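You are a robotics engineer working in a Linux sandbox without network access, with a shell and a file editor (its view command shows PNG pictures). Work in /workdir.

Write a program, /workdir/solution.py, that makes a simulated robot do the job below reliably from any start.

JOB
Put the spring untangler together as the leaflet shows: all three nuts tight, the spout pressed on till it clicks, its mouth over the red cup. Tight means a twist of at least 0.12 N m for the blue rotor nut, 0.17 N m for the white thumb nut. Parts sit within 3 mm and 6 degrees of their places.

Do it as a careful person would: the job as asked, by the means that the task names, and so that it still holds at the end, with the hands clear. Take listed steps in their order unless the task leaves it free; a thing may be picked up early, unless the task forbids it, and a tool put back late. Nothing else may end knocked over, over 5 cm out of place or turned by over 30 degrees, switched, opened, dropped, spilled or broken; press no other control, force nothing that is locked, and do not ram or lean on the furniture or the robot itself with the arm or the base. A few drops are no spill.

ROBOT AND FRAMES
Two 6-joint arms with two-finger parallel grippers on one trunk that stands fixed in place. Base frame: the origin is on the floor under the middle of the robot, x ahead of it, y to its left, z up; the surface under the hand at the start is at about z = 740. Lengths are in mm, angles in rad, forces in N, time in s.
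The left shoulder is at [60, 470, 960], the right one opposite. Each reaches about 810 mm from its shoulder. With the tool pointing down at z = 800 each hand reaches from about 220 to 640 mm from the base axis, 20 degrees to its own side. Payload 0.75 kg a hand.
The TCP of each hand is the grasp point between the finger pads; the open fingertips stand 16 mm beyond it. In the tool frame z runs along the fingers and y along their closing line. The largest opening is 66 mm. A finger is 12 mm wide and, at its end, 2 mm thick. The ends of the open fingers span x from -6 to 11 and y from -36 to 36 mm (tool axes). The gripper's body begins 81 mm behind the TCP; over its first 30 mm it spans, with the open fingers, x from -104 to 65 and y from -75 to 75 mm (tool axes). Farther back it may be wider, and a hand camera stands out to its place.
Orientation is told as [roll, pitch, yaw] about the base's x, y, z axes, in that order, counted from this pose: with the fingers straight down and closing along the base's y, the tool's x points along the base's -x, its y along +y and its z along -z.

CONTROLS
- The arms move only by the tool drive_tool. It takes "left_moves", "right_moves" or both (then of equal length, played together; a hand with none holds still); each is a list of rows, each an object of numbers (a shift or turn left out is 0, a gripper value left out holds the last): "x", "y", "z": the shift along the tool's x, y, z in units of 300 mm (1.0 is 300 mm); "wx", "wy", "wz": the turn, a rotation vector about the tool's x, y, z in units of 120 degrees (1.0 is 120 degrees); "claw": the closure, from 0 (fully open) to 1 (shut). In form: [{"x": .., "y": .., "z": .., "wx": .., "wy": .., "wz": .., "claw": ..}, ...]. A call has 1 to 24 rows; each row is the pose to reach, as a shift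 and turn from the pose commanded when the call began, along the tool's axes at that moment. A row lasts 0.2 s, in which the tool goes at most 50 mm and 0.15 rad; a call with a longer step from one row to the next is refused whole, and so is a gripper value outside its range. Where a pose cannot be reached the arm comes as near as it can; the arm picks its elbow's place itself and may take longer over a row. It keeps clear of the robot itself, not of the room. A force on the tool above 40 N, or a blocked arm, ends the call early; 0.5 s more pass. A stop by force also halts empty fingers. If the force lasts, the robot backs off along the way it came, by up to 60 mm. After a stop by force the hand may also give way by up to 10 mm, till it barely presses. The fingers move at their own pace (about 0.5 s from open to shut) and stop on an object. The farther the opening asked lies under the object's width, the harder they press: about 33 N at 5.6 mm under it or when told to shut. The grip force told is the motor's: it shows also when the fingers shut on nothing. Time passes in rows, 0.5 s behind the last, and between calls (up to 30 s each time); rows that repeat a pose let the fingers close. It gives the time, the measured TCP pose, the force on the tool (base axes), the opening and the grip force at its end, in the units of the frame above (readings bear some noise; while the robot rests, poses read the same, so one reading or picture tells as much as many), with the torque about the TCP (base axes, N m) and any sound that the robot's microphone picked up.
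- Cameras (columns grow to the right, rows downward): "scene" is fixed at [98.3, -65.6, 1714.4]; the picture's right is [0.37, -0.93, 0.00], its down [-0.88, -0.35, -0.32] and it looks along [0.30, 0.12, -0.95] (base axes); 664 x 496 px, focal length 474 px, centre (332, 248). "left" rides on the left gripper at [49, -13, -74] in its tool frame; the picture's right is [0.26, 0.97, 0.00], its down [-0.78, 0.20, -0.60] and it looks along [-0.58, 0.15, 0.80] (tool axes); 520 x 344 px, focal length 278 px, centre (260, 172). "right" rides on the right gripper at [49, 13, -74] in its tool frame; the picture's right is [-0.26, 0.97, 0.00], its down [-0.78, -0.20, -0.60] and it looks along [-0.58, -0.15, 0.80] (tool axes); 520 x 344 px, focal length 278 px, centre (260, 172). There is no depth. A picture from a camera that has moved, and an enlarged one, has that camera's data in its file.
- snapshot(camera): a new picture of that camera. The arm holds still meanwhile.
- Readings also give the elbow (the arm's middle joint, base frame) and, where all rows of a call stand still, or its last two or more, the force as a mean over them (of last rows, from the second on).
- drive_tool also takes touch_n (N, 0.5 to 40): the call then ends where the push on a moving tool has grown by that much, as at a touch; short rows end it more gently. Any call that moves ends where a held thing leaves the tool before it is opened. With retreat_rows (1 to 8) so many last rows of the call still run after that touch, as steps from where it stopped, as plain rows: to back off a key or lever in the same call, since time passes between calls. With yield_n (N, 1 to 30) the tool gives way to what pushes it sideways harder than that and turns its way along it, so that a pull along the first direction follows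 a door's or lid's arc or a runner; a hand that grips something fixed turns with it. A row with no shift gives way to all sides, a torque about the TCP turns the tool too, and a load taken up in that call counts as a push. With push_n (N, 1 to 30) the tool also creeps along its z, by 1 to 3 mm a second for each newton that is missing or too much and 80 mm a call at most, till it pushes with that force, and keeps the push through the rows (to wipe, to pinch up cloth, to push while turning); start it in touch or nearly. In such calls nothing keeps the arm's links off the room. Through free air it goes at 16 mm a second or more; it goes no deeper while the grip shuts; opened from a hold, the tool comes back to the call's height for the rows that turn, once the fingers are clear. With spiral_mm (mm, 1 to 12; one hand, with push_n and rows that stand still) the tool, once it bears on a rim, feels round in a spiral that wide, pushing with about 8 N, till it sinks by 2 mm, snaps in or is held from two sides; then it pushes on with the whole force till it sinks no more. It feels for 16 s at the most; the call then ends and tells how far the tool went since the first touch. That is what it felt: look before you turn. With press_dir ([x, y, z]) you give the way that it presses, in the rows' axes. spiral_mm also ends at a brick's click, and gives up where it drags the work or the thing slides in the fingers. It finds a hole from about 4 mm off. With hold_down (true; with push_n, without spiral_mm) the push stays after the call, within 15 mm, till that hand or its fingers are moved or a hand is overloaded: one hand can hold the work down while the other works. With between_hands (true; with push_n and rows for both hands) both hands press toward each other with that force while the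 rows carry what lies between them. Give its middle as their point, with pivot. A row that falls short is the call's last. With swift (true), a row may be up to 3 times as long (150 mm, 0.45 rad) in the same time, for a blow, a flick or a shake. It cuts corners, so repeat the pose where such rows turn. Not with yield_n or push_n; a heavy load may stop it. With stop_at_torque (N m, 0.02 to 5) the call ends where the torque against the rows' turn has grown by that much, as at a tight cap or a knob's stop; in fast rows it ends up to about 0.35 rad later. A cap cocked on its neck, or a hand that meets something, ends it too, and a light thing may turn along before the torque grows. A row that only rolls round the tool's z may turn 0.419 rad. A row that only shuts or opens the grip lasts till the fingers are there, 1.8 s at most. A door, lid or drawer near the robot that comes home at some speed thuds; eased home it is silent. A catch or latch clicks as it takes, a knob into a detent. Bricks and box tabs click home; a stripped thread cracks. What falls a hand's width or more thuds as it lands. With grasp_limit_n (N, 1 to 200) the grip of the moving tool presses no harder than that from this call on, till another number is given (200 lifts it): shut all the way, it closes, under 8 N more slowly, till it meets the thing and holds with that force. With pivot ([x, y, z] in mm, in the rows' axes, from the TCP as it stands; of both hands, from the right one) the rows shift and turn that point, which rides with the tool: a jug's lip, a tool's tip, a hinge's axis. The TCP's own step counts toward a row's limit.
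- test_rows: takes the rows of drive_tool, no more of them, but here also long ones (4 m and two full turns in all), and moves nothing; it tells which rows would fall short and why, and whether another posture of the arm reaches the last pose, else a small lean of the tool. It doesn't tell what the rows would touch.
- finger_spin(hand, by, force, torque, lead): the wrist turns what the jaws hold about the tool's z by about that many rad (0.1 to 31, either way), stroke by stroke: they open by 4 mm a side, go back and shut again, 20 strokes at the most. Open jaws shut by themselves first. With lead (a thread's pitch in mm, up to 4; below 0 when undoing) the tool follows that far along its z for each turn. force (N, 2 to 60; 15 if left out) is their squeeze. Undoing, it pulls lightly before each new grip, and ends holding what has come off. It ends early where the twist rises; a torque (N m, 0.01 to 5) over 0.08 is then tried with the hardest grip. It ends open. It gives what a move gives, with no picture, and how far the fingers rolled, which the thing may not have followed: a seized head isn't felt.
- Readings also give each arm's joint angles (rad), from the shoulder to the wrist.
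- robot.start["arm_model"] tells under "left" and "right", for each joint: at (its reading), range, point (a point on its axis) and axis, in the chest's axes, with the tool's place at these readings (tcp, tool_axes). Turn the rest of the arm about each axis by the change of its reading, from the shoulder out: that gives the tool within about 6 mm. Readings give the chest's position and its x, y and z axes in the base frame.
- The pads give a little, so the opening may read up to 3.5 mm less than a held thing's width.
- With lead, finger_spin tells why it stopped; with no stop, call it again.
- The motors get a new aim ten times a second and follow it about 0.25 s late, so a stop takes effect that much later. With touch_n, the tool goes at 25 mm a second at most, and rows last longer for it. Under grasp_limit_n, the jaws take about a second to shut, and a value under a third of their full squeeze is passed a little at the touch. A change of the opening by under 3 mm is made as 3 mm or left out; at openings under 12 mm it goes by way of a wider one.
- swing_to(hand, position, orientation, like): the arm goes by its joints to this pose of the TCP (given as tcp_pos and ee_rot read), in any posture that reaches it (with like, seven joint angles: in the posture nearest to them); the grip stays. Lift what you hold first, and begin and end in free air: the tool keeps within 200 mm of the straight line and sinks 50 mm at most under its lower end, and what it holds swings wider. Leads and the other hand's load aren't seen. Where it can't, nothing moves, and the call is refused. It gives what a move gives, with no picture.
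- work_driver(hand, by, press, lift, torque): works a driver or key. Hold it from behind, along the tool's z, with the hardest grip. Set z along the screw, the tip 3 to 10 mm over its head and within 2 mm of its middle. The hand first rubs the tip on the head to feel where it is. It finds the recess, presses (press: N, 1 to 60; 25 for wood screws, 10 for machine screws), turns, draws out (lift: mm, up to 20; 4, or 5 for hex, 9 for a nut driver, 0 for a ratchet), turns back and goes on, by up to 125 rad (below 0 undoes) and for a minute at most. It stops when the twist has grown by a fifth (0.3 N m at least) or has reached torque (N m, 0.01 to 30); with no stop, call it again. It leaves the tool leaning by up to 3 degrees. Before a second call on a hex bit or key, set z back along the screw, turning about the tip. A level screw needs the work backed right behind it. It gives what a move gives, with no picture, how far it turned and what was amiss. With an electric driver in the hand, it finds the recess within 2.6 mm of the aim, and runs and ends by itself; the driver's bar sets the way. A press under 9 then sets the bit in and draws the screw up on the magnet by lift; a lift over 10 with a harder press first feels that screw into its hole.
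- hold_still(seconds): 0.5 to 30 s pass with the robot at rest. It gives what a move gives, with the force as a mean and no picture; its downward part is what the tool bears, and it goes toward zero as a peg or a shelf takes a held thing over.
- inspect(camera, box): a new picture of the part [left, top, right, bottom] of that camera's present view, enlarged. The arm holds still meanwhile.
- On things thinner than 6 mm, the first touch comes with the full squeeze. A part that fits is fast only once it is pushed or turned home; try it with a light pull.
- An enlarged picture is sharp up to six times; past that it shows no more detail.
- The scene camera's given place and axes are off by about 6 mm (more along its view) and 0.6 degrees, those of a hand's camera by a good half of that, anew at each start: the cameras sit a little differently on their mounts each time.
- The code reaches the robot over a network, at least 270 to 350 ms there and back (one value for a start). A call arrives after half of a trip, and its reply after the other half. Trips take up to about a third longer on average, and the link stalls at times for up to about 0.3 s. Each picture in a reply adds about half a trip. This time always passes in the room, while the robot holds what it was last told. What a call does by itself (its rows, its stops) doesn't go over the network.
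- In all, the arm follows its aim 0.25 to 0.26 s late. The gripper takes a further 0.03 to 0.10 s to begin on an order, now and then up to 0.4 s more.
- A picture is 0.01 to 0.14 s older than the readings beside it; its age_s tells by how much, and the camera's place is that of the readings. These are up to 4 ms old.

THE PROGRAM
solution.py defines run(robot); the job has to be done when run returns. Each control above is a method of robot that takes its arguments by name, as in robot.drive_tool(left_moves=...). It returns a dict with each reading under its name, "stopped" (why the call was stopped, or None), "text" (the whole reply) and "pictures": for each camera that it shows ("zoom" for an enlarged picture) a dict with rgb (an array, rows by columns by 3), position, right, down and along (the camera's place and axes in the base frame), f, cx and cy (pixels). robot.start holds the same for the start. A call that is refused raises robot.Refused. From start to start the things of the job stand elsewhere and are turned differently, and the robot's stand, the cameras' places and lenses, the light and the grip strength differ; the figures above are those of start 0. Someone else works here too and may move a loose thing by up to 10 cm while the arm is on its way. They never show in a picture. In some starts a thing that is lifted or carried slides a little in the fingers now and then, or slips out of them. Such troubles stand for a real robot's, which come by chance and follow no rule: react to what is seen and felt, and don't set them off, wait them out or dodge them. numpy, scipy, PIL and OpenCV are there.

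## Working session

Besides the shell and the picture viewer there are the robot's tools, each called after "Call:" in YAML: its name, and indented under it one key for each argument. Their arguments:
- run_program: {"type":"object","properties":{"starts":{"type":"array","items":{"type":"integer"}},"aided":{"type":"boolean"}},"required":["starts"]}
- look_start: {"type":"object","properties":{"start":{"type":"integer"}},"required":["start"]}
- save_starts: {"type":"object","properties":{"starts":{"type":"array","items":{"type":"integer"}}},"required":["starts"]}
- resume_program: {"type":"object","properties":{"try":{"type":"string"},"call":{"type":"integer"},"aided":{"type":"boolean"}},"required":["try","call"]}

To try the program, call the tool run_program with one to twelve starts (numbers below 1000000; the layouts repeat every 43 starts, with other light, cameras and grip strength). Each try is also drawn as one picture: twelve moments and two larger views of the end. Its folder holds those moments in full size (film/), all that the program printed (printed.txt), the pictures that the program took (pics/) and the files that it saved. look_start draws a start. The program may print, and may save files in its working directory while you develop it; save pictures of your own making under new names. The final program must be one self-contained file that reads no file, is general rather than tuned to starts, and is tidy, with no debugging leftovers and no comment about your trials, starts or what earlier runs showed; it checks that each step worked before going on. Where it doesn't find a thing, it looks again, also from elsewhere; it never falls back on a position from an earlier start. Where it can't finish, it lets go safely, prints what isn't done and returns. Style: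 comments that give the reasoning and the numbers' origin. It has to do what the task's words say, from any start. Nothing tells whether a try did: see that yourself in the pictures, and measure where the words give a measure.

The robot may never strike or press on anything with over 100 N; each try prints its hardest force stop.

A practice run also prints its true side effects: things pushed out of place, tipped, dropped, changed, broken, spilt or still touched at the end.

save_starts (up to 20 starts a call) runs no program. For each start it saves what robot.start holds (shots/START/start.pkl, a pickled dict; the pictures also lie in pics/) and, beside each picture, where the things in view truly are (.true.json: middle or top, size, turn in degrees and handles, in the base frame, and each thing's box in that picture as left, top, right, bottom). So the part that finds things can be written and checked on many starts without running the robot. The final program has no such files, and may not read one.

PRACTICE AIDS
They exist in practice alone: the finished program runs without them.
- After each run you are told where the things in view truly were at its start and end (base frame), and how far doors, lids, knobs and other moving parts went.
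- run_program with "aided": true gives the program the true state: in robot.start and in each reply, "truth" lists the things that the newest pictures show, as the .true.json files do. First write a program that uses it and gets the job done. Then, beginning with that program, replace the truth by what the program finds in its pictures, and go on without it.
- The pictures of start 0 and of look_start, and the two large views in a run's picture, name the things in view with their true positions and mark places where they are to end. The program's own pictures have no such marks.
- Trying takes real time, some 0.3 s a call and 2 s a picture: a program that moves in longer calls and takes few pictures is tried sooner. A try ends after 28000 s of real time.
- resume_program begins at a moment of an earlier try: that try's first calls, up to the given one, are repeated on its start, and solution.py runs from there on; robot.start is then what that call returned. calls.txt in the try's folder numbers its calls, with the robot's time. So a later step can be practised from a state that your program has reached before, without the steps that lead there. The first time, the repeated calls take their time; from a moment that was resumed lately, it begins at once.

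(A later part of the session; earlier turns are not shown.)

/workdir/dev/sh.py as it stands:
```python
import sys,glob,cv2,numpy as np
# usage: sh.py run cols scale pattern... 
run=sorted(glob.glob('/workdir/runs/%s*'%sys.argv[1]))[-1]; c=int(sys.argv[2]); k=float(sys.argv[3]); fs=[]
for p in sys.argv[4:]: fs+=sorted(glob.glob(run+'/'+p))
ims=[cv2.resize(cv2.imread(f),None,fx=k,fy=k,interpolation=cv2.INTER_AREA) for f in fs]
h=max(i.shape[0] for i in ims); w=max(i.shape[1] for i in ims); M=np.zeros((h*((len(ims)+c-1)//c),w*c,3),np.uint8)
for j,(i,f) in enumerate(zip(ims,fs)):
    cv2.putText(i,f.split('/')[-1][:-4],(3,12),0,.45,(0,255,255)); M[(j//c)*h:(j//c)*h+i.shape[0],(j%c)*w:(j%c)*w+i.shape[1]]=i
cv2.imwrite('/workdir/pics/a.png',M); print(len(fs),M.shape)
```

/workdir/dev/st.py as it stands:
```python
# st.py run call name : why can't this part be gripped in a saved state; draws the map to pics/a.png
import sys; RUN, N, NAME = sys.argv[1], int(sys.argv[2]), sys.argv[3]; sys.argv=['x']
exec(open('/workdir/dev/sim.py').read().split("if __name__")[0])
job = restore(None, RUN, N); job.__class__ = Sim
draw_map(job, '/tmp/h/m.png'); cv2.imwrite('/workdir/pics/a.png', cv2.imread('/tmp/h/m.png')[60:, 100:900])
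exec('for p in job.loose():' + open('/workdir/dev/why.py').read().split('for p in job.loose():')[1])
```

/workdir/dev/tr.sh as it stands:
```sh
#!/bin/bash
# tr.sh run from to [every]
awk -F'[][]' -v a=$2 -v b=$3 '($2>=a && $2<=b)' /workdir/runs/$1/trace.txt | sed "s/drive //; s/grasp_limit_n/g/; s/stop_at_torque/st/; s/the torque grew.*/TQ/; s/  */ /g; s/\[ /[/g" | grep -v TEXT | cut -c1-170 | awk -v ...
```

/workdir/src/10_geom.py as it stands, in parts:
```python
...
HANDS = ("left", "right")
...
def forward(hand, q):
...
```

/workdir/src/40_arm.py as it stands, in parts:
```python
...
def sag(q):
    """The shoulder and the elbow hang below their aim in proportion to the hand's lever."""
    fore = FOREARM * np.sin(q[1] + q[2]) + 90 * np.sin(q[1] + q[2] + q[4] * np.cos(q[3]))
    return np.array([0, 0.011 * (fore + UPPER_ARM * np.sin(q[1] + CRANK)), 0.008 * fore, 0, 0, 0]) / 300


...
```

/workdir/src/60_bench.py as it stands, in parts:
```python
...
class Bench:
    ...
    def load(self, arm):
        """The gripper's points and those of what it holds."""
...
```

View /workdir/pics/a.png

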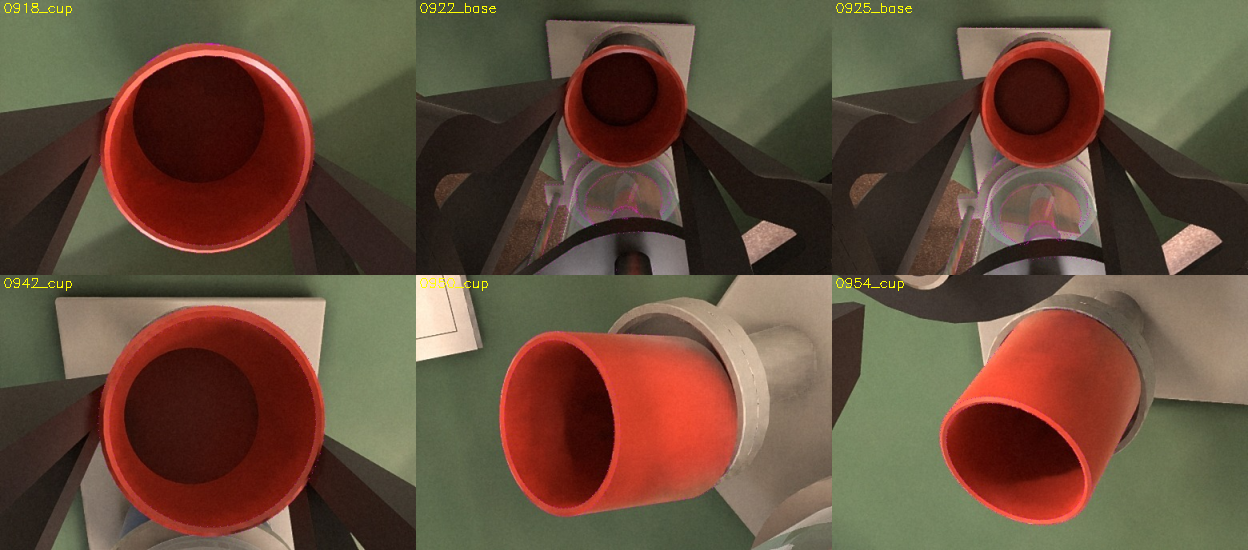

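```bash
cd /workdir && export OMP_NUM_THREADS=1 OPENBLAS_NUM_THREADS=1 && cat > dev/lag.py <<'EOF'
import sys, glob; RUN=sys.argv[1]; sys.argv=['x']
for f in sorted(glob.glob('/workdir/src/*.py')): exec(compile(open(f).read(), f, 'exec'))
import pickle
np.set_printoptions(suppress=True, linewidth=200, precision=1)
for d in sorted(glob.glob('/workdir/runs/%s_start*' % RUN), key=lambda s:int(s.split('start')[1])):
    M = pickle.load(open(d + '/moves.pkl', 'rb'))
    for hand in HANDS:
        ms = [m for m in M if m[1] == hand and not m[7] and m[9] != 'lower' and m[8] in ('travel','slide')]
        out = []
        for j in range(5):
            rows = []
            for n, h, q0, aim0, path, aim, q, *_ in ms:
                P = np.vstack([q0, path]); dj = np.diff(P[:, j]); tail = P[-1, j] - P[max(len(P) - 4, 0), j]
                if abs(tail) > 0.012: rows.append((np.sign(tail), 1.0, (q - aim - sag(q))[j]))
            R = np.array(rows); c = np.linalg.lstsq(R[:, :2], R[:, 2], rcond=None)[0]
            out.append('%5.1f %5.1f (%3.1f)' % (-c[0] * 1e3, c[1] * 1e3, (R[:, 2] - R[:, :2] @ c).std() * 1e3))
        dz = [forward(hand, m[6])[2, 3] - forward(hand, m[4][-1])[2, 3] for m in ms if m[8] == 'slide' and forward(hand, m[4][-1])[2, 3] < forward(hand, m[2])[2, 3] - 5]
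        print(d.split('start')[1].ljust(3), hand[0], ' | '.join(out), ' dz %.1f %.1f min %.1f n%d' % (np.mean(dz), np.std(dz), min(dz), len(dz)) if dz else '')
EOF
python3 dev/lag.py 030
```

```text
0   l   4.7  -0.2 (5.4) |  14.3   5.4 (5.8) |   8.0  -2.2 (7.6) |   3.9  -0.2 (5.5) |   4.7   2.8 (5.7)  dz -1.1 1.8 min -4.3 n44
0   r   5.3   2.4 (2.5) |   9.8   4.6 (8.2) |   5.1  -2.0 (15.9) |   7.6   0.3 (6.8) |   7.3   1.1 (8.0)  dz -3.8 0.9 min -4.9 n5
1   l   4.0  -0.6 (6.1) |  13.2   4.6 (6.3) |   9.0  -0.3 (6.2) |   4.0   0.6 (4.8) |   4.4   1.3 (4.7)  dz -0.9 1.8 min -5.2 n45
1   r   2.9   0.0 (3.3) |  13.0  -1.6 (6.4) |   9.8  -0.9 (6.0) |   5.0  -0.2 (5.2) |   4.0   0.2 (4.7)  dz 1.3 1.2 min -0.6 n14
2   l   4.8  -0.3 (5.7) |  12.6   2.5 (4.7) |   8.2   0.1 (7.5) |   4.7  -0.9 (8.8) |   4.7   1.0 (5.6)  dz -0.5 1.4 min -4.3 n41
2   r   5.0   0.4 (3.5) |  11.6   1.6 (6.1) |   5.3  -8.9 (10.6) |   9.4  -1.3 (9.0) |   5.3   4.1 (5.4)  dz 1.2 0.5 min 0.5 n8
3   l   4.7  -0.0 (4.7) |  14.7   3.9 (6.1) |   7.4  -1.8 (9.0) |   5.6   0.7 (7.3) |   2.7   2.7 (6.2)  dz -0.4 1.9 min -4.2 n49
3   r   3.7  -1.3 (3.7) |  13.7   2.0 (6.8) |   6.8  -4.2 (5.0) |   1.1   1.5 (7.6) |   3.2   2.8 (5.2)  dz 0.3 1.9 min -4.4 n14
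6   l   3.2  -0.3 (3.7) |  12.5   0.1 (5.7) |   7.7  -0.6 (6.8) |   3.6  -1.1 (6.9) |   4.4   0.5 (4.8)  dz 0.5 1.8 min -4.6 n47
6   r   5.1   0.3 (3.9) |  13.7   4.2 (6.1) |   7.4  -5.3 (7.9) |   7.3   0.1 (7.6) |   3.7   3.8 (5.4)  dz -0.6 1.4 min -3.0 n15
7   l   3.6   0.9 (3.6) |  14.7   1.2 (7.3) |   7.0   3.5 (10.5) |   4.7  -0.3 (8.8) |   3.3  -1.8 (8.1)  dz -0.6 2.0 min -5.3 n46
7   r   2.5  -2.0 (3.9) |  11.2   0.2 (6.5) |   6.1   0.9 (5.1) |   4.6   1.1 (6.8) |   3.1  -1.6 (5.3)  dz -1.4 1.3 min -3.1 n4
10  l   4.1   0.9 (6.2) |  13.7   1.4 (7.1) |   7.6   2.9 (7.6) |   2.9   0.3 (7.2) |   3.9  -1.3 (6.2)  dz -0.5 1.8 min -4.1 n46
10  r   4.8  -0.4 (5.4) |  12.9   2.8 (7.4) |   5.9  -0.4 (11.8) |   5.3   3.3 (11.0) |   2.6  -1.3 (7.7)  dz -1.1 1.6 min -3.8 n17
11  l   3.5  -1.0 (2.7) |  12.7   3.5 (6.0) |   5.9  -1.7 (7.9) |   3.9  -0.9 (5.5) |   4.5   0.6 (5.2)  dz -1.4 1.9 min -4.1 n14
11  r   3.9  -1.5 (3.9) |  12.7   5.9 (5.6) |   6.4  -4.0 (4.8) |   4.6  -1.2 (6.4) |   4.5   2.5 (4.6)  dz -1.1 1.9 min -4.5 n47
13  l   5.4   1.2 (7.0) |  15.1   1.4 (5.7) |   7.8   0.8 (7.2) |   3.5  -0.9 (5.9) |   4.0  -0.5 (6.1)  dz 0.0 1.7 min -3.3 n44
13  r   4.6  -0.7 (6.6) |  13.6   6.5 (7.9) |   6.8   3.4 (13.4) |   6.4   4.4 (9.2) |   3.6  -5.6 (9.6)  dz -4.1 2.6 min -9.3 n19
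14  l   3.4  -0.7 (5.6) |  13.9   5.0 (6.8) |   6.6  -1.3 (7.9) |   5.0  -1.3 (7.9) |   3.8   1.6 (6.1)  dz -1.7 1.8 min -4.3 n47
14  r   2.8   0.7 (6.1) |  11.2  -3.0 (6.9) |   7.2   2.6 (10.1) |   2.9   2.1 (7.9) |   2.9  -1.2 (5.9)  dz -0.9 1.6 min -4.4 n11
15  l   4.1  -0.6 (4.2) |  12.4   4.0 (7.7) |   5.9  -0.8 (7.8) |   5.6  -1.0 (6.3) |   5.0   0.7 (6.1)  dz -1.4 3.1 min -13.0 n30
15  r   4.9  -1.7 (4.1) |  12.6  10.2 (7.5) |   4.8  -6.7 (8.8) |   4.2   0.3 (7.9) |   3.3   1.8 (5.1)  dz -2.8 1.8 min -5.5 n15
17  l   3.2   1.6 (2.6) |  13.6   2.2 (4.8) |   6.9  -0.9 (7.9) |   4.1   0.5 (6.1) |   3.1   1.8 (4.9)  dz 0.1 1.5 min -3.2 n46
17  r   2.4  -0.9 (3.0) |  13.2   0.9 (6.2) |   7.2  -4.2 (7.7) |   7.9  -0.9 (5.4) |   1.9   3.3 (3.7)  dz 0.4 0.3 min -0.1 n5
```

```bash
cd /workdir && export OMP_NUM_THREADS=1 OPENBLAS_NUM_THREADS=1 && cat > /tmp/n.py <<'EOF'
import sys, glob; sys.argv=['x']
for f in sorted(glob.glob('/workdir/src/*.py')): exec(compile(open(f).read(), f, 'exec'))
import pickle
np.set_printoptions(suppress=True, linewidth=200, precision=1)
M = pickle.load(open('/workdir/runs/030_start15/moves.pkl', 'rb'))
for n, h, q0, aim0, path, aim, q, st, *w in M:
    if 860 <= n <= 945: print(n, h[0], w[0], (path[-1]).round(2).tolist(), 'go', (path[-1]-q0)*1e3, 'lead', (aim - path[-1] + sag(q))*1e3, 'miss', (q - path[-1])*1e3)
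H = pickle.load(open('/workdir/runs/030_start15/homes.pkl', 'rb'))
for n, h, goal, ok, a, k, steps in H:
    if n in (913,):
        for q0, a0, a1, q1 in steps: print('  lag', (q0 - a0 - sag(q0))*1e3, 'daim', (a1-a0)*1e3, 'dq', (q1-q0)*1e3)
EOF
python3 /tmp/n.py
```

```text
881 l slide [0.64, 0.45, 1.36, 0.06, 1.31, 0.01] go [ -0.1 -19.7 -36.6  -0.   56.3   0. ] lead [ -0.8 -12.8  -4.   -0.4   2.4 -21.2] miss [ -0.7   1.3  13.6  -1.9 -10.4  11.3]
882 l slide [0.64, 0.42, 1.3, 0.06, 1.4, 0.03] go [ -0.  -26.7 -75.9  -0.  102.6   0. ] lead [ -0.1 -12.8  -4.    1.5   2.4 -32.5] miss [ 0.2  7.4  3.3  0.2 -3.2 -5.2]
887 l travel [1.13, 0.72, 1.23, -0.06, 0.93, -2.68] go [  497.8   299.4   -63.3  -118.   -469.5 -2696.4] lead [ 1.4 13.   4.1 -1.6 -2.4  2.4] miss [ -6.5  24.1 -47.5   6.   28.4  14. ]
892 l slide [1.13, 0.81, 1.18, -0.06, 0.9, -2.68] go [  0.1  60.2  -7.8   6.9 -63.2 -31.3] lead [ 5.1 12.8 -4.1  1.6 -2.4 -2.4] miss [ -1.   28.2 -18.8  -4.2  13.7  19.2]
900 l slide [1.12, 0.86, 1.15, -0.06, 0.88, -2.68] go [ -3.8  34.   -5.   -2.5 -52.4  -1.4] lead [-1.3 12.8 -3.6  0.2 -2.4 -9.6] miss [ -1.8  29.3 -15.5  -4.5  16.9  11.4]
915 l slide [1.13, 0.85, 1.13, -0.06, 0.92, -2.68] go [  0.1 -23.4  -5.    2.5  28.2  -4. ] lead [  4.9 -12.8  -3.8   1.6   2.4  -3.4] miss [ -0.4  22.7 -11.   -4.2   8.7  18.6]
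916 l slide [1.13, 0.83, 1.12, -0.05, 0.95, -2.68] go [  0.4 -38.6   5.7   5.9  12.2 -21.5] lead [  4.6 -12.9   3.9   1.7   2.4  -2.4] miss [-0.7 32.3 -5.1  2.1  9.1 21.1]
917 l slide [1.13, 0.81, 1.11, -0.05, 0.98, -2.68] go [  0.8 -56.1  -6.2   0.5  25.7 -25.7] lead [  4.2 -12.8  -4.1   0.1   2.4  -2.4] miss [-1.1 33.  -9.6  0.6  8.2 13.1]
921 l travel [0.73, 0.63, 1.25, 0.16, 1.02, 2.76] go [-400.3 -212.1  149.8  211.4   31.1 5434.7] lead [-2.  12.7  3.9  1.6 -2.4 -2.4] miss [ -3.3  11.    7.  -12.7   2.8  24.8]
924 l slide [0.73, 0.65, 1.26, 0.16, 0.99, 2.76] go [  4.8   6.6   4.6  12.3 -29.8 -29. ] lead [ 2.  12.8  3.8  1.6 -2.4 -2.4] miss [-4.5  3.2 10.4 -2.2 -8.4  3.3]
940 l slide [0.73, 0.66, 1.28, 0.16, 0.96, 2.76] go [-0.   6.8  2.2 -1.7 -0.9  1.8] lead [ 2.3 12.8  0.3  0.8  7.9 -1.8] miss [ 0.5 -3.4 -2.1 -0.6 -1.2 -2.2]
941 l slide [0.73, 0.66, 1.28, 0.16, 0.96, 2.76] go [-0.5  3.4  2.1  0.6  1.2  2.2] lead [ 0.8 13.   3.6  1.5  5.8  1.9] miss [  1.5  -3.5   8.5  -3.1 -15.3   5.4]
944 l slide [0.72, 0.64, 1.3, 0.16, 0.99, 2.76] go [ -3.3 -40.6   4.2  -1.7  36.5   0.8] lead [ -1.7 -12.9   2.9   0.3   2.4  -2.5] miss [  5.5  12.2  18.6  -3.9 -18.3  12.9]
945 l slide [0.72, 0.58, 1.32, 0.15, 1.05, 2.78] go [ -5.7 -66.7  -2.5  -2.8  69.4   1.6] lead [ -2.  -12.8  -4.3  -0.6   2.4  -5.1] miss [ -0.3   8.8  13.   -4.9 -14.2  -1.5]
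  lag [ -0.5  16.5 -11.9  -4.8  19.3  21. ] daim [  0.  -18.4   0.    7.9  12.2   0.6] dq [-1.2 -1.3  2.6  5.1 -4.7  0.5]
  lag [-1.7 33.6 -9.3 -7.5  2.4 20.9] daim [  0.  -12.3   0.    7.3   0.  -14.3] dq [-0.3 -2.4 -1.3  4.   6.  -9.6]
  lag [ -1.9  43.6 -10.6 -10.8   8.3  25.6] daim [ 0.  -5.9  0.   4.2 -1.4 -2.6] dq [-1.5 -4.  -0.3  9.8 -0.6 -5.9]
  lag [ -3.4  45.4 -11.   -5.3   9.2  22.3] daim [ 0.   0.1  0.   3.1 -4.  -4.7] dq [ 0.1 -3.3 -1.1  3.1 -5.8 -0.6]
  lag [ -3.4  42.1 -12.1  -5.3   7.4  26.4] daim [ 0.   0.6  0.  -8.8  0.   0.1] dq [-0.6 -1.6  2.6 -0.1  0.9 -9.2]
  lag [-3.9 39.9 -9.5  3.4  8.2 17.1] daim [ 0.  -1.2  0.   0.  -2.5 -1.3] dq [ 0.4 -0.6 -1.6 -2.8 -4.5  1.7]
  lag [ -3.5  40.5 -11.2   0.6   6.3  20.1] daim [0.  1.2 0.  8.  0.  1.1] dq [-0.  -0.4 -0.3 -0.1  0.1  7.8]
  lag [ -3.5  38.9 -11.4  -7.5   6.4  26.8] daim [  0.    0.  -28.8   2.5  26.3  -1.6] dq [ -0.5  -0.9 -21.4   1.   22.2  -1.9]
  lag [-4.  37.9 -4.1 -9.   2.3 26.4] daim [  3.8   0.   12.7 -26.1 -12.   33.4] dq [ -0.1  -0.    0.4 -16.8  -3.6  23.3]
  lag [ -8.   37.8 -16.4   0.3  10.7  16.3] daim [  4.1   0.    5.4   0.    0.  -16.1] dq [ 3.  -1.   5.5 -4.2 -1.1 -7.7]
  lag [ -9.   36.9 -16.3  -3.9   9.6  24.7] daim [ 0.   0.   5.9 18.9 -4.9 -9.3] dq [ 3.5  0.9  2.9  9.4 -0.8 -6.7]
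  lag [ -5.5  37.8 -19.3 -13.4  13.7  27.2] daim [  0.    0.    0.  -20.   17.2   9.4] dq [  0.5  -0.7   3.4 -11.2   9.8   5. ]
  lag [ -5.   37.1 -15.9  -4.6   6.3  22.8] daim [  0.    0.    0.    9.  -16.6   2.2] dq [-0.6 -1.4  1.5  7.8 -7.8 -4.6]
```

```bash
cd /workdir && dev/tr.sh 030_start15 960 1040 | grep -v "^\[[0-9]*\] [lr] [0-9] " | cut -c1-135 | head -50; ls runs/030_start15/fits | awk -F_ '$1>=985 && $1<=992' | tr '\n' ' '; python3 dev/sh.py 030_start15 3 0.7 'fits/0956*' 'fits/0957*' 'fits/098[5-9]*' 'fits/0990*'
```

```text
[972] fit base scene f3673 e0.28 p0.25 n1523 [-8.71 6.39 -0.48] [0.1 -0.13 0.11] [399.35 142.7 739.52] 0.3s
[973] fit base scene f3557 e0.19 p0.48 n1451 [-1.84 -3.44 -2.1 ] [-0.64 -0.12 -2.29] [628.56 -335.75 737.9 ] 0.4s
[974] fit base scene f3313 e0.19 p0.28 n1498 [-2.62 -13.29 -0.91] [0.1 0.39 6.59] [348.95 39.87 739.09] 0.4s
[975] fit base scene f3884 e0.16 p0.45 n1495 [-5.25 1.16 -0.68] [-1.33 -0.39 -7.8 ] [623. -132.44 739.32] 0.6s
[976] fit cup scene f4071 e0.64 p0.33 n273 [2.02 4.37 0.95] [6.98 0.1 -0. ] [552.01 205.48 761.98] 0.2s
[977] fit cup scene f4076 e0.65 p0.51 n210 [-1.4 1.53 3.81] [7.2 -0.24 0. ] [537.19 176.38 765.4 ] 0.2s
[978] l 14 [372.6 49.5 1002. ] F [-3.8 5.7 0.3] M [0.14 0.16 0.02] o 61.5 0.1 
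[984] fit base left f416 e0.73 p0.83 n569 [0.68 -3.14 -0.06] [-0.64 0.16 0.43] [398.08 141.36 739.94] 0.2s
[985] fit base left f698 e0.20 p0.41 n1068 [-1.63 5.71 -0.46] [-0.21 0.77 0.19] [610.86 -78.69 739.54] 0.3s
[985] # moving the cup with the left hand
[987] l 20 [518.6 209.5 822.5] F [0.7 0.2 2.8] M [0.09 0.14 -0.02] o 66.0 0.0 
[989] fit cup left f527 e0.13 p0.00 n126 [0.08 -1.17 17.53] [-11.44 0.01 0. ] [523.2 187.37 763.92] 0.3s
[990] fit cup left f422 e0.18 p0.00 n67 [2.94 -1.77 31.78] [-19.14 0.7 -0.37] [510.8 194.42 761.06] 0.2s
[990] # the cup isn't where it was
[991] l 15 [250.7 401.2 1100. ] F [3.1 -1.3 3. ] M [-0.14 -0.22 -0.04] o 66.0 0.1 
[992] fit base scene f3739 e0.28 p0.25 n1545 [-0.17 0.86 0.01] [0.08 -0.03 -0.14] [398.91 142.17 740.01] 0.2s
[993] fit spout scene f4071 e0.74 p1.00 n180 [0.21 0.38 -0.09] [-0.66 -0.15 -0.71] [452.15 -197.48 759.21] 0.1s
[994] fit funnel scene f4071 e0.90 p0.95 n314 [-0.06 -0.01 0.06] [0.06 0.07 -0. ] [331.23 -182.76 740.06] 0.1s
[1007] fit base scene f3673 e0.27 p0.25 n1545 [-8.79 6.44 -0.54] [0.11 -0.12 0.16] [399.33 142.79 739.46] 0.3s
[1008] fit base scene f3557 e0.19 p0.48 n1441 [3.68 -1.63 -5.6 ] [-0.06 -0.62 0.35] [631.63 -330.82 734.4 ] 0.4s
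[1009] fit base scene f3673 e0.19 p0.28 n1472 [3.03 6.17 -0.13] [0.07 -1.25 -4.29] [348.82 41.54 739.87] 0.4s
[1010] fit base scene f3884 e0.17 p0.45 n1507 [-4.85 1.54 -0.57] [-1.29 -0.16 -8.61] [623.06 -131.89 739.43] 0.5s
[1011] fit cup scene f4071 e0.58 p0.33 n273 [-0.07 2.64 0.8 ] [6.83 0.27 -0. ] [552.73 207.05 764.07] 0.2s
[1012] fit cup scene f4071 e0.32 p0.09 n270 [-1.51 2.66 0.68] [4.72 0.91 -0. ] [657.89 -296.06 765.51] 0.2s
[1013] l 24 [483.7 197.5 1002.3] F [-4.8 3.9 0.4] M [0.03 0.15 0.01] o 66.0 0.0 
[1020] fit base left f379 e0.70 p0.60 n663 [0.7 -1.78 -0.64] [-0.03 0.01 0.25] [399.14 142.22 739.36] 0.2s
[1021] fit cup left f1274 e0.47 p1.00 n161 [-0.33 0.66 2.49] [-0.8 -0.36 -0. ] [431.42 25.65 752.49] 0.1s
[1022] fit cup left f1241 e0.52 p1.00 n130 [0.22 -4.09 -0.86] [-4.81 0.13 0. ] [423.88 33.87 773.78] 0.1s
[1023] fit cup left f1338 e0.60 p1.00 n89 [8.23 -13.6 0.97] [-7.25 -0.84 -0.03] [449.07 12.79 762.84] 0.2s
[1024] fit cup left f1302 e0.54 p1.00 n76 [-0.68 2.18 0.4 ] [0.12 0.41 -0. ] [431.08 22.82 797.6 ] 0.3s
[1025] fit cup left f1274 e0.39 p1.00 n64 [-2.79 15.61 -11.91] [-0.05 0.09 -0. ] [441.61 30.47 809.91] 0.1s
[1026] fit cup left f1246 e0.42 p1.00 n148 [-5.1 -16.7 10.14] [0.49 0.55 0. ] [439.3 29.38 760.14] 0.2s
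[1027] l 24 [471.3 176.9 958.7] F [-2.4 1.4 0.4] M [0.07 -0.22 0.1 ] o 66.0 0.0 
[1028] l 22 [448. 180.6 1003.6] F [-2.3 0.7 0.6] M [0.14 -0.13 0.05] o 66.0 0.1 
[1034] fit cup left f1147 e0.55 p1.00 n139 [3.17 0.71 2.92] [0.11 -0.25 0. ] [446.33 29.43 752.92] 0.1s
[1035] fit cup left f1152 e0.74 p1.00 n106 [-1. 1.36 1.69] [-1.13 1.75 0. ] [433.56 38.54 775. ] 0.1s
[1036] fit cup left f1147 e0.52 p0.96 n63 [-8.63 -0.06 -2.29] [-0.51 0.42 -0. ] [447.22 28.78 800.29] 0.2s
[1037] fit cup left f1165 e0.49 p1.00 n119 [7.46 16.31 -2.25] [0.58 0.69 -0. ] [433.81 29.94 766.06] 0.2s
[1038] fit cup left f1166 e0.56 p1.00 n43 [-5.49 19.36 -9.36] [0.59 -0.32 0. ] [446.13 34.75 807.36] 0.2s
[1038] # no hand can get at the cup
[1039] l 20 [249.7 398.3 1099.7] F [3.6 -0.9 2.1] M [-0.15 -0.2 0.02] o 66.0 0.1 
[1040] fit base scene f3739 e0.28 p0.25 n1545 [-0.28 -0.16 -0.34] [0.06 -0.04 0.01] [399.13 142.57 739.66] 0.2s
0985_base.jpg 0989_cup.jpg 0990_cup.jpg 0992_base.jpg 5 (694, 1395, 3)
```

View /workdir/pics/a.png

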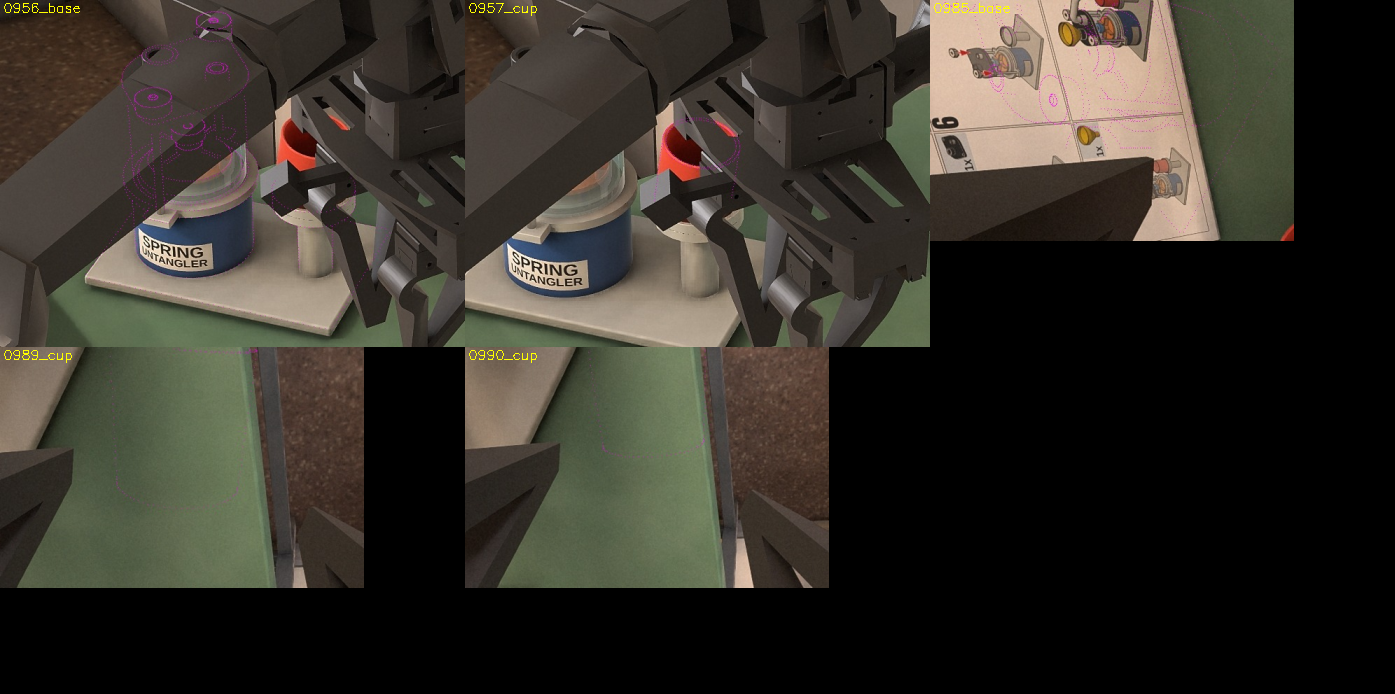

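```bash
cd /workdir && (dev/tr.sh 030_start6 1030 1041; echo; dev/tr.sh 030_start6 1064 1075; echo; dev/tr.sh 030_start7 181 187; echo;  dev/tr.sh 030_start7 824 834; echo; dev/tr.sh 030_start13 205 213) | grep -v "home \|^\[[0-9]*\] [lr] 1 " | sed 's/M \[[^]]*\]//' | cut -c1-130
```

```text
[1030] fit funnel right f615 e0.89 p1.00 n304 [-0.01 0.05 -0.19] [-0.03 0.04 0. ] [588.9 -121.87 751.64] 0.2s
[1031] r 6 [584.4 -125.1 809.9] F [-6. -4. 2.6]  o 66.0 0.1 
[1032] r 3 [587.4 -125.6 810.1] F [-6.6 -4.9 3.9]  o 66.0 0.1 
[1033] r 2 [587.6 -123.1 810.7] F [-2.8 -1.5 2.8]  o 66.0 0.0 
[1035] r 2 [584.2 -125.1 808.1] F [-1.5 -2.5 3.3]  o 54.1 10.3 {'g': 12} 
[1036] r 5 [583.5 -125.4 817.4] F [4.6 3.2 -5.5]  o 54.1 9.5 
[1037] r 6 [584.9 -125.4 843.6] F [2.9 2.7 -5.4]  o 54.1 9.3 
[1038] fit funnel right f480 e0.82 p0.98 n276 [-0.12 0.24 0.14] [0.93 0.22 -0. ] [589.66 -124.63 787.29] 0.1s
[1039] r 22 [585.9 -126.6 961.1] F [5.1 3.8 1.5]  o 28.2 0.1 stopped in row 6 (right hand): the held thing left the tool; the comm
[1039] # the right arm was stopped: stopped in row 6 (right hand): the held thing left the tool; the commanded pose is now the mea
[1040] r 21 [250.6 -399.2 1102.5] F [4.9 1.9 2.6]  o 0.0 11.7 
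[1041] r 2 [249.8 -399.4 1103. ] F [3.8 1.8 3.3]  o 29.9 0.1 {'g': 200} 
[1041] # the funnel has slipped out of the fingers

[1064] r 5 [535.7 -134. 806.4] F [-6.7 -4.4 1.6]  o 66.0 0.1 
[1066] fit funnel right f628 e0.85 p0.99 n301 [1.68 -0.12 -0.22] [0.05 -1.34 -0. ] [590.58 -125.3 757.65] 0.1s
[1067] r 6 [540.5 -132. 787.1] F [-7.6 -4.8 2.1]  o 66.0 0.1 
[1070] r 2 [545.3 -126.9 788.9] F [1.4 1.9 0.7]  o 53.7 9.7 {'g': 12} 
[1071] r 5 [543.2 -128.1 796.9] F [4.1 3.3 -5.4]  o 53.7 9.8 
[1072] r 7 [543.8 -129.1 824.2] F [-1.6 -1.1 1. ]  o 36.0 0.0 stopped in row 7 (right hand): the held thing left the tool; the com
[1072] # the right arm was stopped: stopped in row 7 (right hand): the held thing left the tool; the commanded pose is now the mea
[1073] r 24 [332.6 -350.9 1082.1] F [5.8 3. 2. ]  o 0.0 21.2 
[1074] r 7 [249.1 -398.5 1101.6] F [3.8 1.9 2.1]  o 0.0 21.1 
[1075] r 2 [248.6 -398.8 1101.5] F [3.5 1.5 2. ]  o 29.9 0.0 {'g': 200} 
[1075] # the funnel has slipped out of the fingers

[181] l 2 [397.7 191.6 763.1] F [-3.4 4. 4.1]  o 23.4 32.8 {'g': 200} 
[182] l 5 [396.3 193.1 772.8] F [6.1 -6.9 -6.3]  o 23.4 33.1 
[183] l 6 [395.9 192.9 798.4] F [1.1 -0.6 -4.1]  o 24.7 0.2 
[184] fit lid left f345 e0.25 p0.90 n176 [-1.42 1.66 -0.7 ] [-2.21 -1.41 6.49] [401.32 183.37 774.22] 0.1s
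[185] fit lid left f278 e0.38 p0.75 n188 [-3.37 4.53 -8.33] [6.23 -7.07 6.3 ] [404.06 185.43 766.57] 0.1s
[186] l 24 [396.9 191. 800.5] F [2.5 -3.9 0.1]  o 0.0 25.5 stopped in row 1 (left hand): the held thing left the tool; the command
[187] l 2 [397. 190.6 800.3] F [2.5 -3.6 -1.1]  o 30.1 0.0 {'g': 200} 
[187] # the lid has slipped out of the fingers

[828] r 2 [408. -173.6 785.2] F [4.3 1.9 0.6]  o 46.6 9.9 {'g': 12} 
[829] r 5 [407.1 -174. 794.8] F [2. 1.1 -5. ]  o 46.6 10.0 
[830] r 6 [407. -173.6 820.9] F [0. 0.6 -5.4]  o 46.6 9.8 
[831] fit cup right f425 e0.91 p1.00 n238 [-0.9 -0.18 -0.22] [-0.27 -0.11 -0. ] [403.77 -175.27 775.49] 0.2s
[832] r 17 [357.8 -58. 837.5] F [-2.2 -3.6 -0.1]  o 25.7 0.1 stopped in row 11 (right hand): the held thing left the tool; the com
[832] # the right arm was stopped: stopped in row 11 (right hand): the held thing left the tool; the commanded pose is now the mea
[833] r 21 [249.6 -400.6 1100.2] F [4.1 2.4 2.7]  o 0.0 8.9 
[834] r 2 [249. -401.1 1100.5] F [3.2 2.3 2.3]  o 30.1 0.1 {'g': 200} 
[834] # the cup has slipped out of the fingers

[208] r 2 [337.4 153.6 767.7] F [-3.7 -11.1 3.2]  o 24.0 32.3 {'g': 200} 
[209] r 5 [336.8 149.7 772.1] F [3.4 8.4 -6.6]  o 24.0 31.9 
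[210] r 7 [336.9 150.6 797.9] F [2.4 5.1 -6. ]  o 24.0 32.1 
[211] fit lid right f390 e0.74 p0.93 n172 [0.17 0.21 0.14] [-0.09 -0.03 -0.95] [357.83 149.22 769.98] 0.1s
[212] r 21 [342.1 142.3 887.1] F [-3.7 -8.8 0.7]  o 0.0 25.4 stopped in row 6 (right hand): the held thing left the tool; the comm
[213] r 2 [341.4 144. 887.9] F [3.3 7.9 1. ]  o 30.0 0.1 {'g': 200} 
[213] # the lid has slipped out of the fingers
```

```bash
cd /workdir && export OMP_NUM_THREADS=1 OPENBLAS_NUM_THREADS=1 && ls runs/030_start6/state*; python3 dev/st.py 030_start6 229 rotor; grep "fit rotor" runs/030_start6/trace.txt | awk -F'[][]' '$2>140 && $2<300' | sed 's/  */ /g' | cut -c1-120 | awk '$6>"e0.8"' | head -20
```

```text
runs/030_start6/state_0.pkl
runs/030_start6/state_1019.pkl
runs/030_start6/state_1133.pkl
runs/030_start6/state_138.pkl
runs/030_start6/state_229.pkl
runs/030_start6/state_367.pkl
runs/030_start6/state_541.pkl
runs/030_start6/state_576.pkl
runs/030_start6/state_619.pkl
runs/030_start6/state_725.pkl
runs/030_start6/state_852.pkl
runs/030_start6/state_87.pkl
runs/030_start6/state_892.pkl
runs/030_start6/state_942.pkl
rotor [290.98 138.87 739.69] 2.2588727439225506e-06 grips 0
103 reachable; holds 15 of 17
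0.3 6.0 right [21.   0.  11.5] 4.9 open 9.5 way 0 {'base0': 0.3}
-0.3 6.5 left [21.   0.  11.5] 2.8 open 16 way 0 {'base0': -0.3}
-0.3 6.5 right [21.   0.  11.5] 4.6 open 16 way 0 {'base0': -0.3}
-0.5 6.0 right [21.   0.  11.5] 4.9 open 16 way 0 {'base0': -0.5}
-0.9 6.5 right [21.   0.  11.5] 4.6 open 16 way 0 {'base0': -0.9}
-1.4 6.5 right [21.   0.  11.5] 4.6 open 9.5 way 0 {'base0': -1.4}
[143] fit rotor left f772 e0.83 p1.00 n200 [-0.33 -0.72 -0.77] [0.07 0.12 0.12] [342.83 158.94 739.23] 0.9s
[146] fit rotor left f688 e0.82 p0.97 n200 [-0.2 -0.07 -0.61] [ 0.06 0.18 -0.06] [342.6 158.97 739.22] 0.4s
[154] fit rotor left f533 e0.82 p0.95 n176 [-0.66 -0.16 0.36] [0.09 0.43 0.23] [343.45 158.46 778.71] 0.6s
[156] fit rotor left f535 e0.83 p1.00 n176 [-0.17 0.1 0.08] [ 0.18 -0.08 -0.11] [292. 138.75 770.88] 0.7s
[162] fit rotor left f794 e0.84 p1.00 n199 [-0.17 -0.04 -0.16] [ 0.1 0.09 -0. ] [290.99 138.86 739.57] 0.9s
```

View /workdir/pics/a.png

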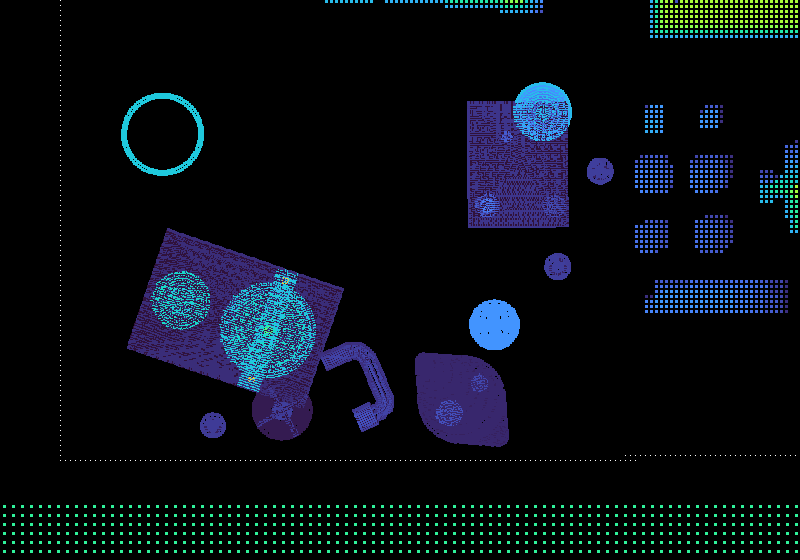

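```bash
cd /workdir && for s in 6 3 17 10 7 13 0; do echo == $s; grep -h "drawn\|drawing" runs/030_start$s/log.txt | sed 's/  */ /g; s/\(\.[0-9]\)[0-9]*/\1/g' | cut -c1-110; done; dev/tr.sh 030_start6 200 229 | cut -c1-130
```

```text
== 6
[187 t308] drawing the base by [-79. 92.] mm with the left hand
[202 t331] drawn [ 6.0 14.8 ] -6.2 [ 0.0 0.5 -0.1] [16.4 -8.3 -6.3] True
[206 t337] drawn [12.0 23.0] -12.3 [-0.0 0.9 0.2] [16.5 -7.2 -4.4] True
[210 t342] drawn [16.7 33.1] -19.2 [0.3 1.5 0.2] [15.1 -7.7 -4.1] True
[214 t348] drawn [20.0 38.6] -24.8 [0.1 2.2 0.3] [16. -5.4 0.7] True
[218 t353] drawn [22.5 45.2] -29.6 [0.2 3.1 0.4] [14.9 -5.1 0. ] True
[222 t358] drawn [23.1 49.5] -32.3 [0.7 4.6 0.1] [15.1 -5.5 0.1] True
== 3
[198 t321] drawing the base by [-78. 162.] mm with the left hand
[218 t348] drawn [-4. 4.3] 4.6 [-0.8 1.2 -0.1] [ 11.3 -16.3 -4.1] True
[222 t354] drawn [-7.2 11.9] 7.2 [-1.8 2.2 -0.5 ] [ 12.5 -15.1 -4.2] True
[226 t360] drawn [-9.4 17.3] 12.1 [-2.5 3.8 -0.4 ] [ 13.4 -13.1 -6.6] True
[230 t365] drawn [-8.4 17.7] 16.6 [-2.9 4.5 -0.6] [ 12.2 -11.2 -6.3] True
[234 t371] drawn [-7.1 17.4] 22.2 [-3.4 5.6 -0.8] [ 12. -10.4 -1. ] True
[241 t384] drawing the base by [-19. 6.] mm with the left hand
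[255 t405] drawn [ -4.1 -11.8] 0.0 [ 0.7 3.1 -2.5] [13.7 -2.9 -7.6] True
== 17
[165 t253] drawing the base by [-62. 126.] mm with the left hand
[183 t281] drawn [6.8 5.8] 0.4 [ 2.3 -0.2 -0.0] [ 12.1 -15.6 -2.6] True
[187 t286] drawn [9.5 7.2 ] -0.6 [4.0 0.3 0.1] [ 11.9 -13.3 0.3] True
[194 t297] drawing the base by [-34. 63.] mm with the left hand
[214 t324] drawn [8.5 6.2] -0.6 [ 1.6 -0.6 0.0] [ 9.2 -12.4 -7.3] True
[217 t329] drawn [9.7 6.7] -2.5 [2.4 0.5 0.7 ] [ 10.3 -10.2 -9. ] True
[221 t333] drawn [11.6 8.6] -2.9 [3.3 1.6 0.8] [ 12.3 -12. -6.2] True
== 10
[276 t470] drawing the base by [-132. 48.] mm with the left hand
[296 t501] drawn [ 2.7 -9.7] 3.5 [ 1.3 2.4 -0.3] [16.2 -5.9 -4.7] True
[299 t507] drawn [ 9.8 -19.5] 4.5 [ 0.6 3.1 -0.5] [15.9 -8.7 -4.3] True
[303 t512] drawn [ 12.1 -23.1] 6.0 [ 0.0 4.5 -0.9] [15. -9. -6.5] True
[307 t517] drawn [ 12.4 -23.4] 9.1 [ 0.3 6.1 -1.7] [ 15.2 -10. -5.9] True
[315 t534] drawing the base by [-15. 14.] mm with the left hand
[336 t569] drawn [-6.4 -7.3] 1.2 [ 1.1 0.9 -0.8] [ 11.8 -12.6 -7.3] True
== 7
[245 t394] drawing the base by [-99. 137.] mm with the left hand
[268 t430] drawn [8.1 8.1] -2.9 [-0.6 -1.0 -0.1] [ 9.3 -15.3 -2.3] True
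[271 t437] drawn [8.0 9.8] -4.0 [-0.6 -1.4 0.2] [ 9.5 -16.2 -0.1] True
[275 t442] drawn [ 9.2 11.4 ] -5.5 [-0.4 -1.6 -0.1] [ 9.2 -16.4 -0.2] True
[278 t447] drawn [ 8.8 11.9] -6.3 [-0.9 -1.2 -0.0] [ 9.6 -14.3 -0.4] True
[281 t452] drawn [10.6 11.5] -7.1 [-1.5 -1.1 0.0] [ 8.2 -14.5 0.4] True
== 13
[296 t489] drawing the base by [-125. 156.] mm with the left hand
[316 t520] drawn [-5.9 -1.5] 7.9 [-0.3 0.6 -0.1] [ 17.4 -15. -4.8] True
[320 t527] drawn [-10.0 1.9] 15.4 [-0.3 1.4 0.2 ] [ 16.6 -12.2 -5.3] True
[324 t533] drawn [-13.3 4.2] 21.1 [-1.1 3.0 0.4] [ 15.4 -10.4 -4.7] True
[328 t538] drawn [-14.0 4.9] 28.3 [-1.1 3.5 0.3] [15.8 -9.7 -4.6] True
[332 t544] drawn [-14.1 6.6] 34.3 [-1.3 4.2 0.3] [16.2 -8.7 -0.2] True
== 0
[169 t255] drawing the base by [-60. 37.] mm with the left hand
[186 t280] drawn [-5.0 -5.9] 1.4 [ 1.0 0.6 -0.6] [12.5 -8.7 -5.9] True
[189 t284] drawn [-4.2 -8.7] 0.5 [ 0.1 0.9 -0.5] [15.6 -9.7 -4. ] True
[192 t288] drawn [-2.9 -9.6] -0.3 [ 0.2 1.0 -0.9] [ 14.6 -10.5 -4.3] True
[200] fit base left f333 e0.78 p0.78 n219 [-0.16 12.18 -0.25] [0.03 0.1 -7.86] [479.65 71.93 739.62] 0.1s
[201] fit base left f335 e0.77 p0.78 n218 [-0.11 0.31 -0.27] [0.03 0.1 -0.04] [479.48 72.2 739.61] 0.1s
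[202] fit base left f350 e0.80 p0.78 n218 [-0.23 0.19 -0.28] [0.03 0.09 0. ] [479.36 72.3 739.59] 0.1s
[202] # drawn [6.07 14.8 ] -6.2275941229367815 [0.01 0.59 -0.11] [16.4 -8.3 -6.3] True
[203] l 15 [501.2 183. 818.1] F [16.5 -7.2 -4.4] M [0.11 0.11 0.65] o 56.4 32.8 
[204] fit base left f334 e0.78 p0.76 n218 [-0.67 9.79 -0.22] [0.04 0.07 -6.49] [459.28 91.2 739.65] 0.1s
[205] fit base left f335 e0.80 p0.75 n218 [-0.17 0.17 -0.25] [0.04 0.07 -0.01] [459.2 91.32 739.63] 0.1s
[206] fit base left f350 e0.79 p0.76 n219 [-0.16 0.25 -0.24] [0.03 0.07 0.02] [459.04 91.47 739.64] 0.2s
[206] # drawn [12.04 23.06] -12.364878700129887 [-0.05 0.96 0.29] [16.5 -7.2 -4.4] True
[207] l 13 [476.3 202.2 818.1] F [15.1 -7.7 -4.1] M [0.07 -0.02 0.51] o 56.4 32.9 
[208] fit base left f333 e0.81 p0.73 n212 [-1.12 12.14 -0.23] [0.03 0.08 -7.79] [435.12 109.22 739.65] 0.2s
[209] fit base left f334 e0.80 p0.76 n212 [-0.22 0.22 -0.25] [0.04 0.08 -0.03] [434.96 109.32 739.63] 0.2s
[210] fit base left f349 e0.81 p0.76 n213 [-0.16 0.09 -0.25] [0.03 0.08 0.04] [434.95 109.42 739.62] 0.1s
[210] # drawn [16.78 33.18] -19.283747683140085 [0.31 1.59 0.26] [15.1 -7.7 -4.1] True
[211] l 12 [452.8 219.7 818.2] F [16. -5.4 0.7] M [0.01 0.18 0.55] o 56.4 33.1 
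[212] fit base left f334 e0.81 p0.77 n209 [-2.03 9.28 -0.22] [0.03 0.08 -6.28] [414.37 124.74 739.66] 0.2s
[213] fit base left f335 e0.81 p0.76 n209 [-0.22 0.28 -0.23] [0.03 0.08 -0.03] [414.16 124.85 739.64] 0.2s
[214] fit base left f350 e0.79 p0.76 n209 [-0.07 0.17 -0.24] [0.03 0.09 0.03] [414.1 125.05 739.63] 0.1s
[214] # drawn [20.08 38.69] -24.847152097899247 [0.16 2.22 0.32] [16. -5.4 0.7] True
[215] l 11 [427.2 236.6 818.3] F [14.9 -5.1 0. ] M [0.05 0.17 0.54] o 56.8 33.1 
[216] fit base left f335 e0.81 p0.77 n202 [-2.75 9.71 -0.12] [0.02 0.04 -6.54] [391.61 139.67 739.75] 0.1s
[217] fit base left f336 e0.81 p0.78 n202 [-0.06 0.12 -0.11] [0.02 0.04 0.01] [391.55 139.79 739.77] 0.1s
[218] fit base left f350 e0.82 p0.77 n203 [-0.08 0.15 -0.12] [0.03 0.04 -0.02] [391.45 139.86 739.75] 0.1s
[218] # drawn [22.5 45.24] -29.617409018991193 [0.24 3.15 0.49] [14.9 -5.1 0. ] True
[219] l 11 [401.8 253.3 818. ] F [15.1 -5.5 0.1] M [0. -0.03 0.51] o 56.8 33.0 
[220] fit base left f335 e0.79 p0.78 n181 [-4.58 7.57 -0.16] [0.02 0.06 -5.15] [370.81 152.98 739.72] 0.1s
[221] fit base left f336 e0.81 p0.77 n180 [-0.1 0.24 -0.18] [0.01 0.06 0.08] [370.63 153.13 739.69] 0.1s
[222] fit base left f351 e0.77 p0.77 n180 [-0.18 0.03 -0.17] [0.02 0.05 0.01] [370.62 153.14 739.7 ] 0.1s
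[222] # drawn [23.18 49.57] -32.32618394584175 [0.75 4.62 0.16] [15.1 -5.5 0.1] True
[223] l 2 [400.9 254.1 818.1] F [-1.1 0.4 -0.6] M [-0.13 0.14 -0.05] o 56.8 33.0 
[224] l 2 [401.3 253.7 818.6] F [-3.6 1.3 0.7] M [0.02 -0.19 0.17] o 66.0 0.1 
[225] l 7 [403.9 261.6 837.7] F [5.5 -2.7 -4.4] M [0.04 -0.2 0.14] o 66.0 0.2 
[226] l 5 [405. 278.3 868. ] F [-0.1 -0.3 -6. ] M [-0.02 -0.15 0.13] o 66.0 0.1 
[227] l 8 [317. 228.3 991.1] F [4.9 -3.3 1.1] M [0.16 0.14 -0.07] o 66.0 0.0 
[228] fit base left f396 e0.78 p0.95 n645 [0.51 -0.47 0.09] [0.09 0.03 0.2 ] [371.31 153.63 739.96] 0.1s
[229] fit base left f453 e0.79 p0.95 n627 [-0.08 -0.06 0.1 ] [0.13 0.02 -0.03] [371.43 153.52 739.98] 0.2s
[229] # STEP 3 put the rotor on
[229] # no hand can get at the rotor
```

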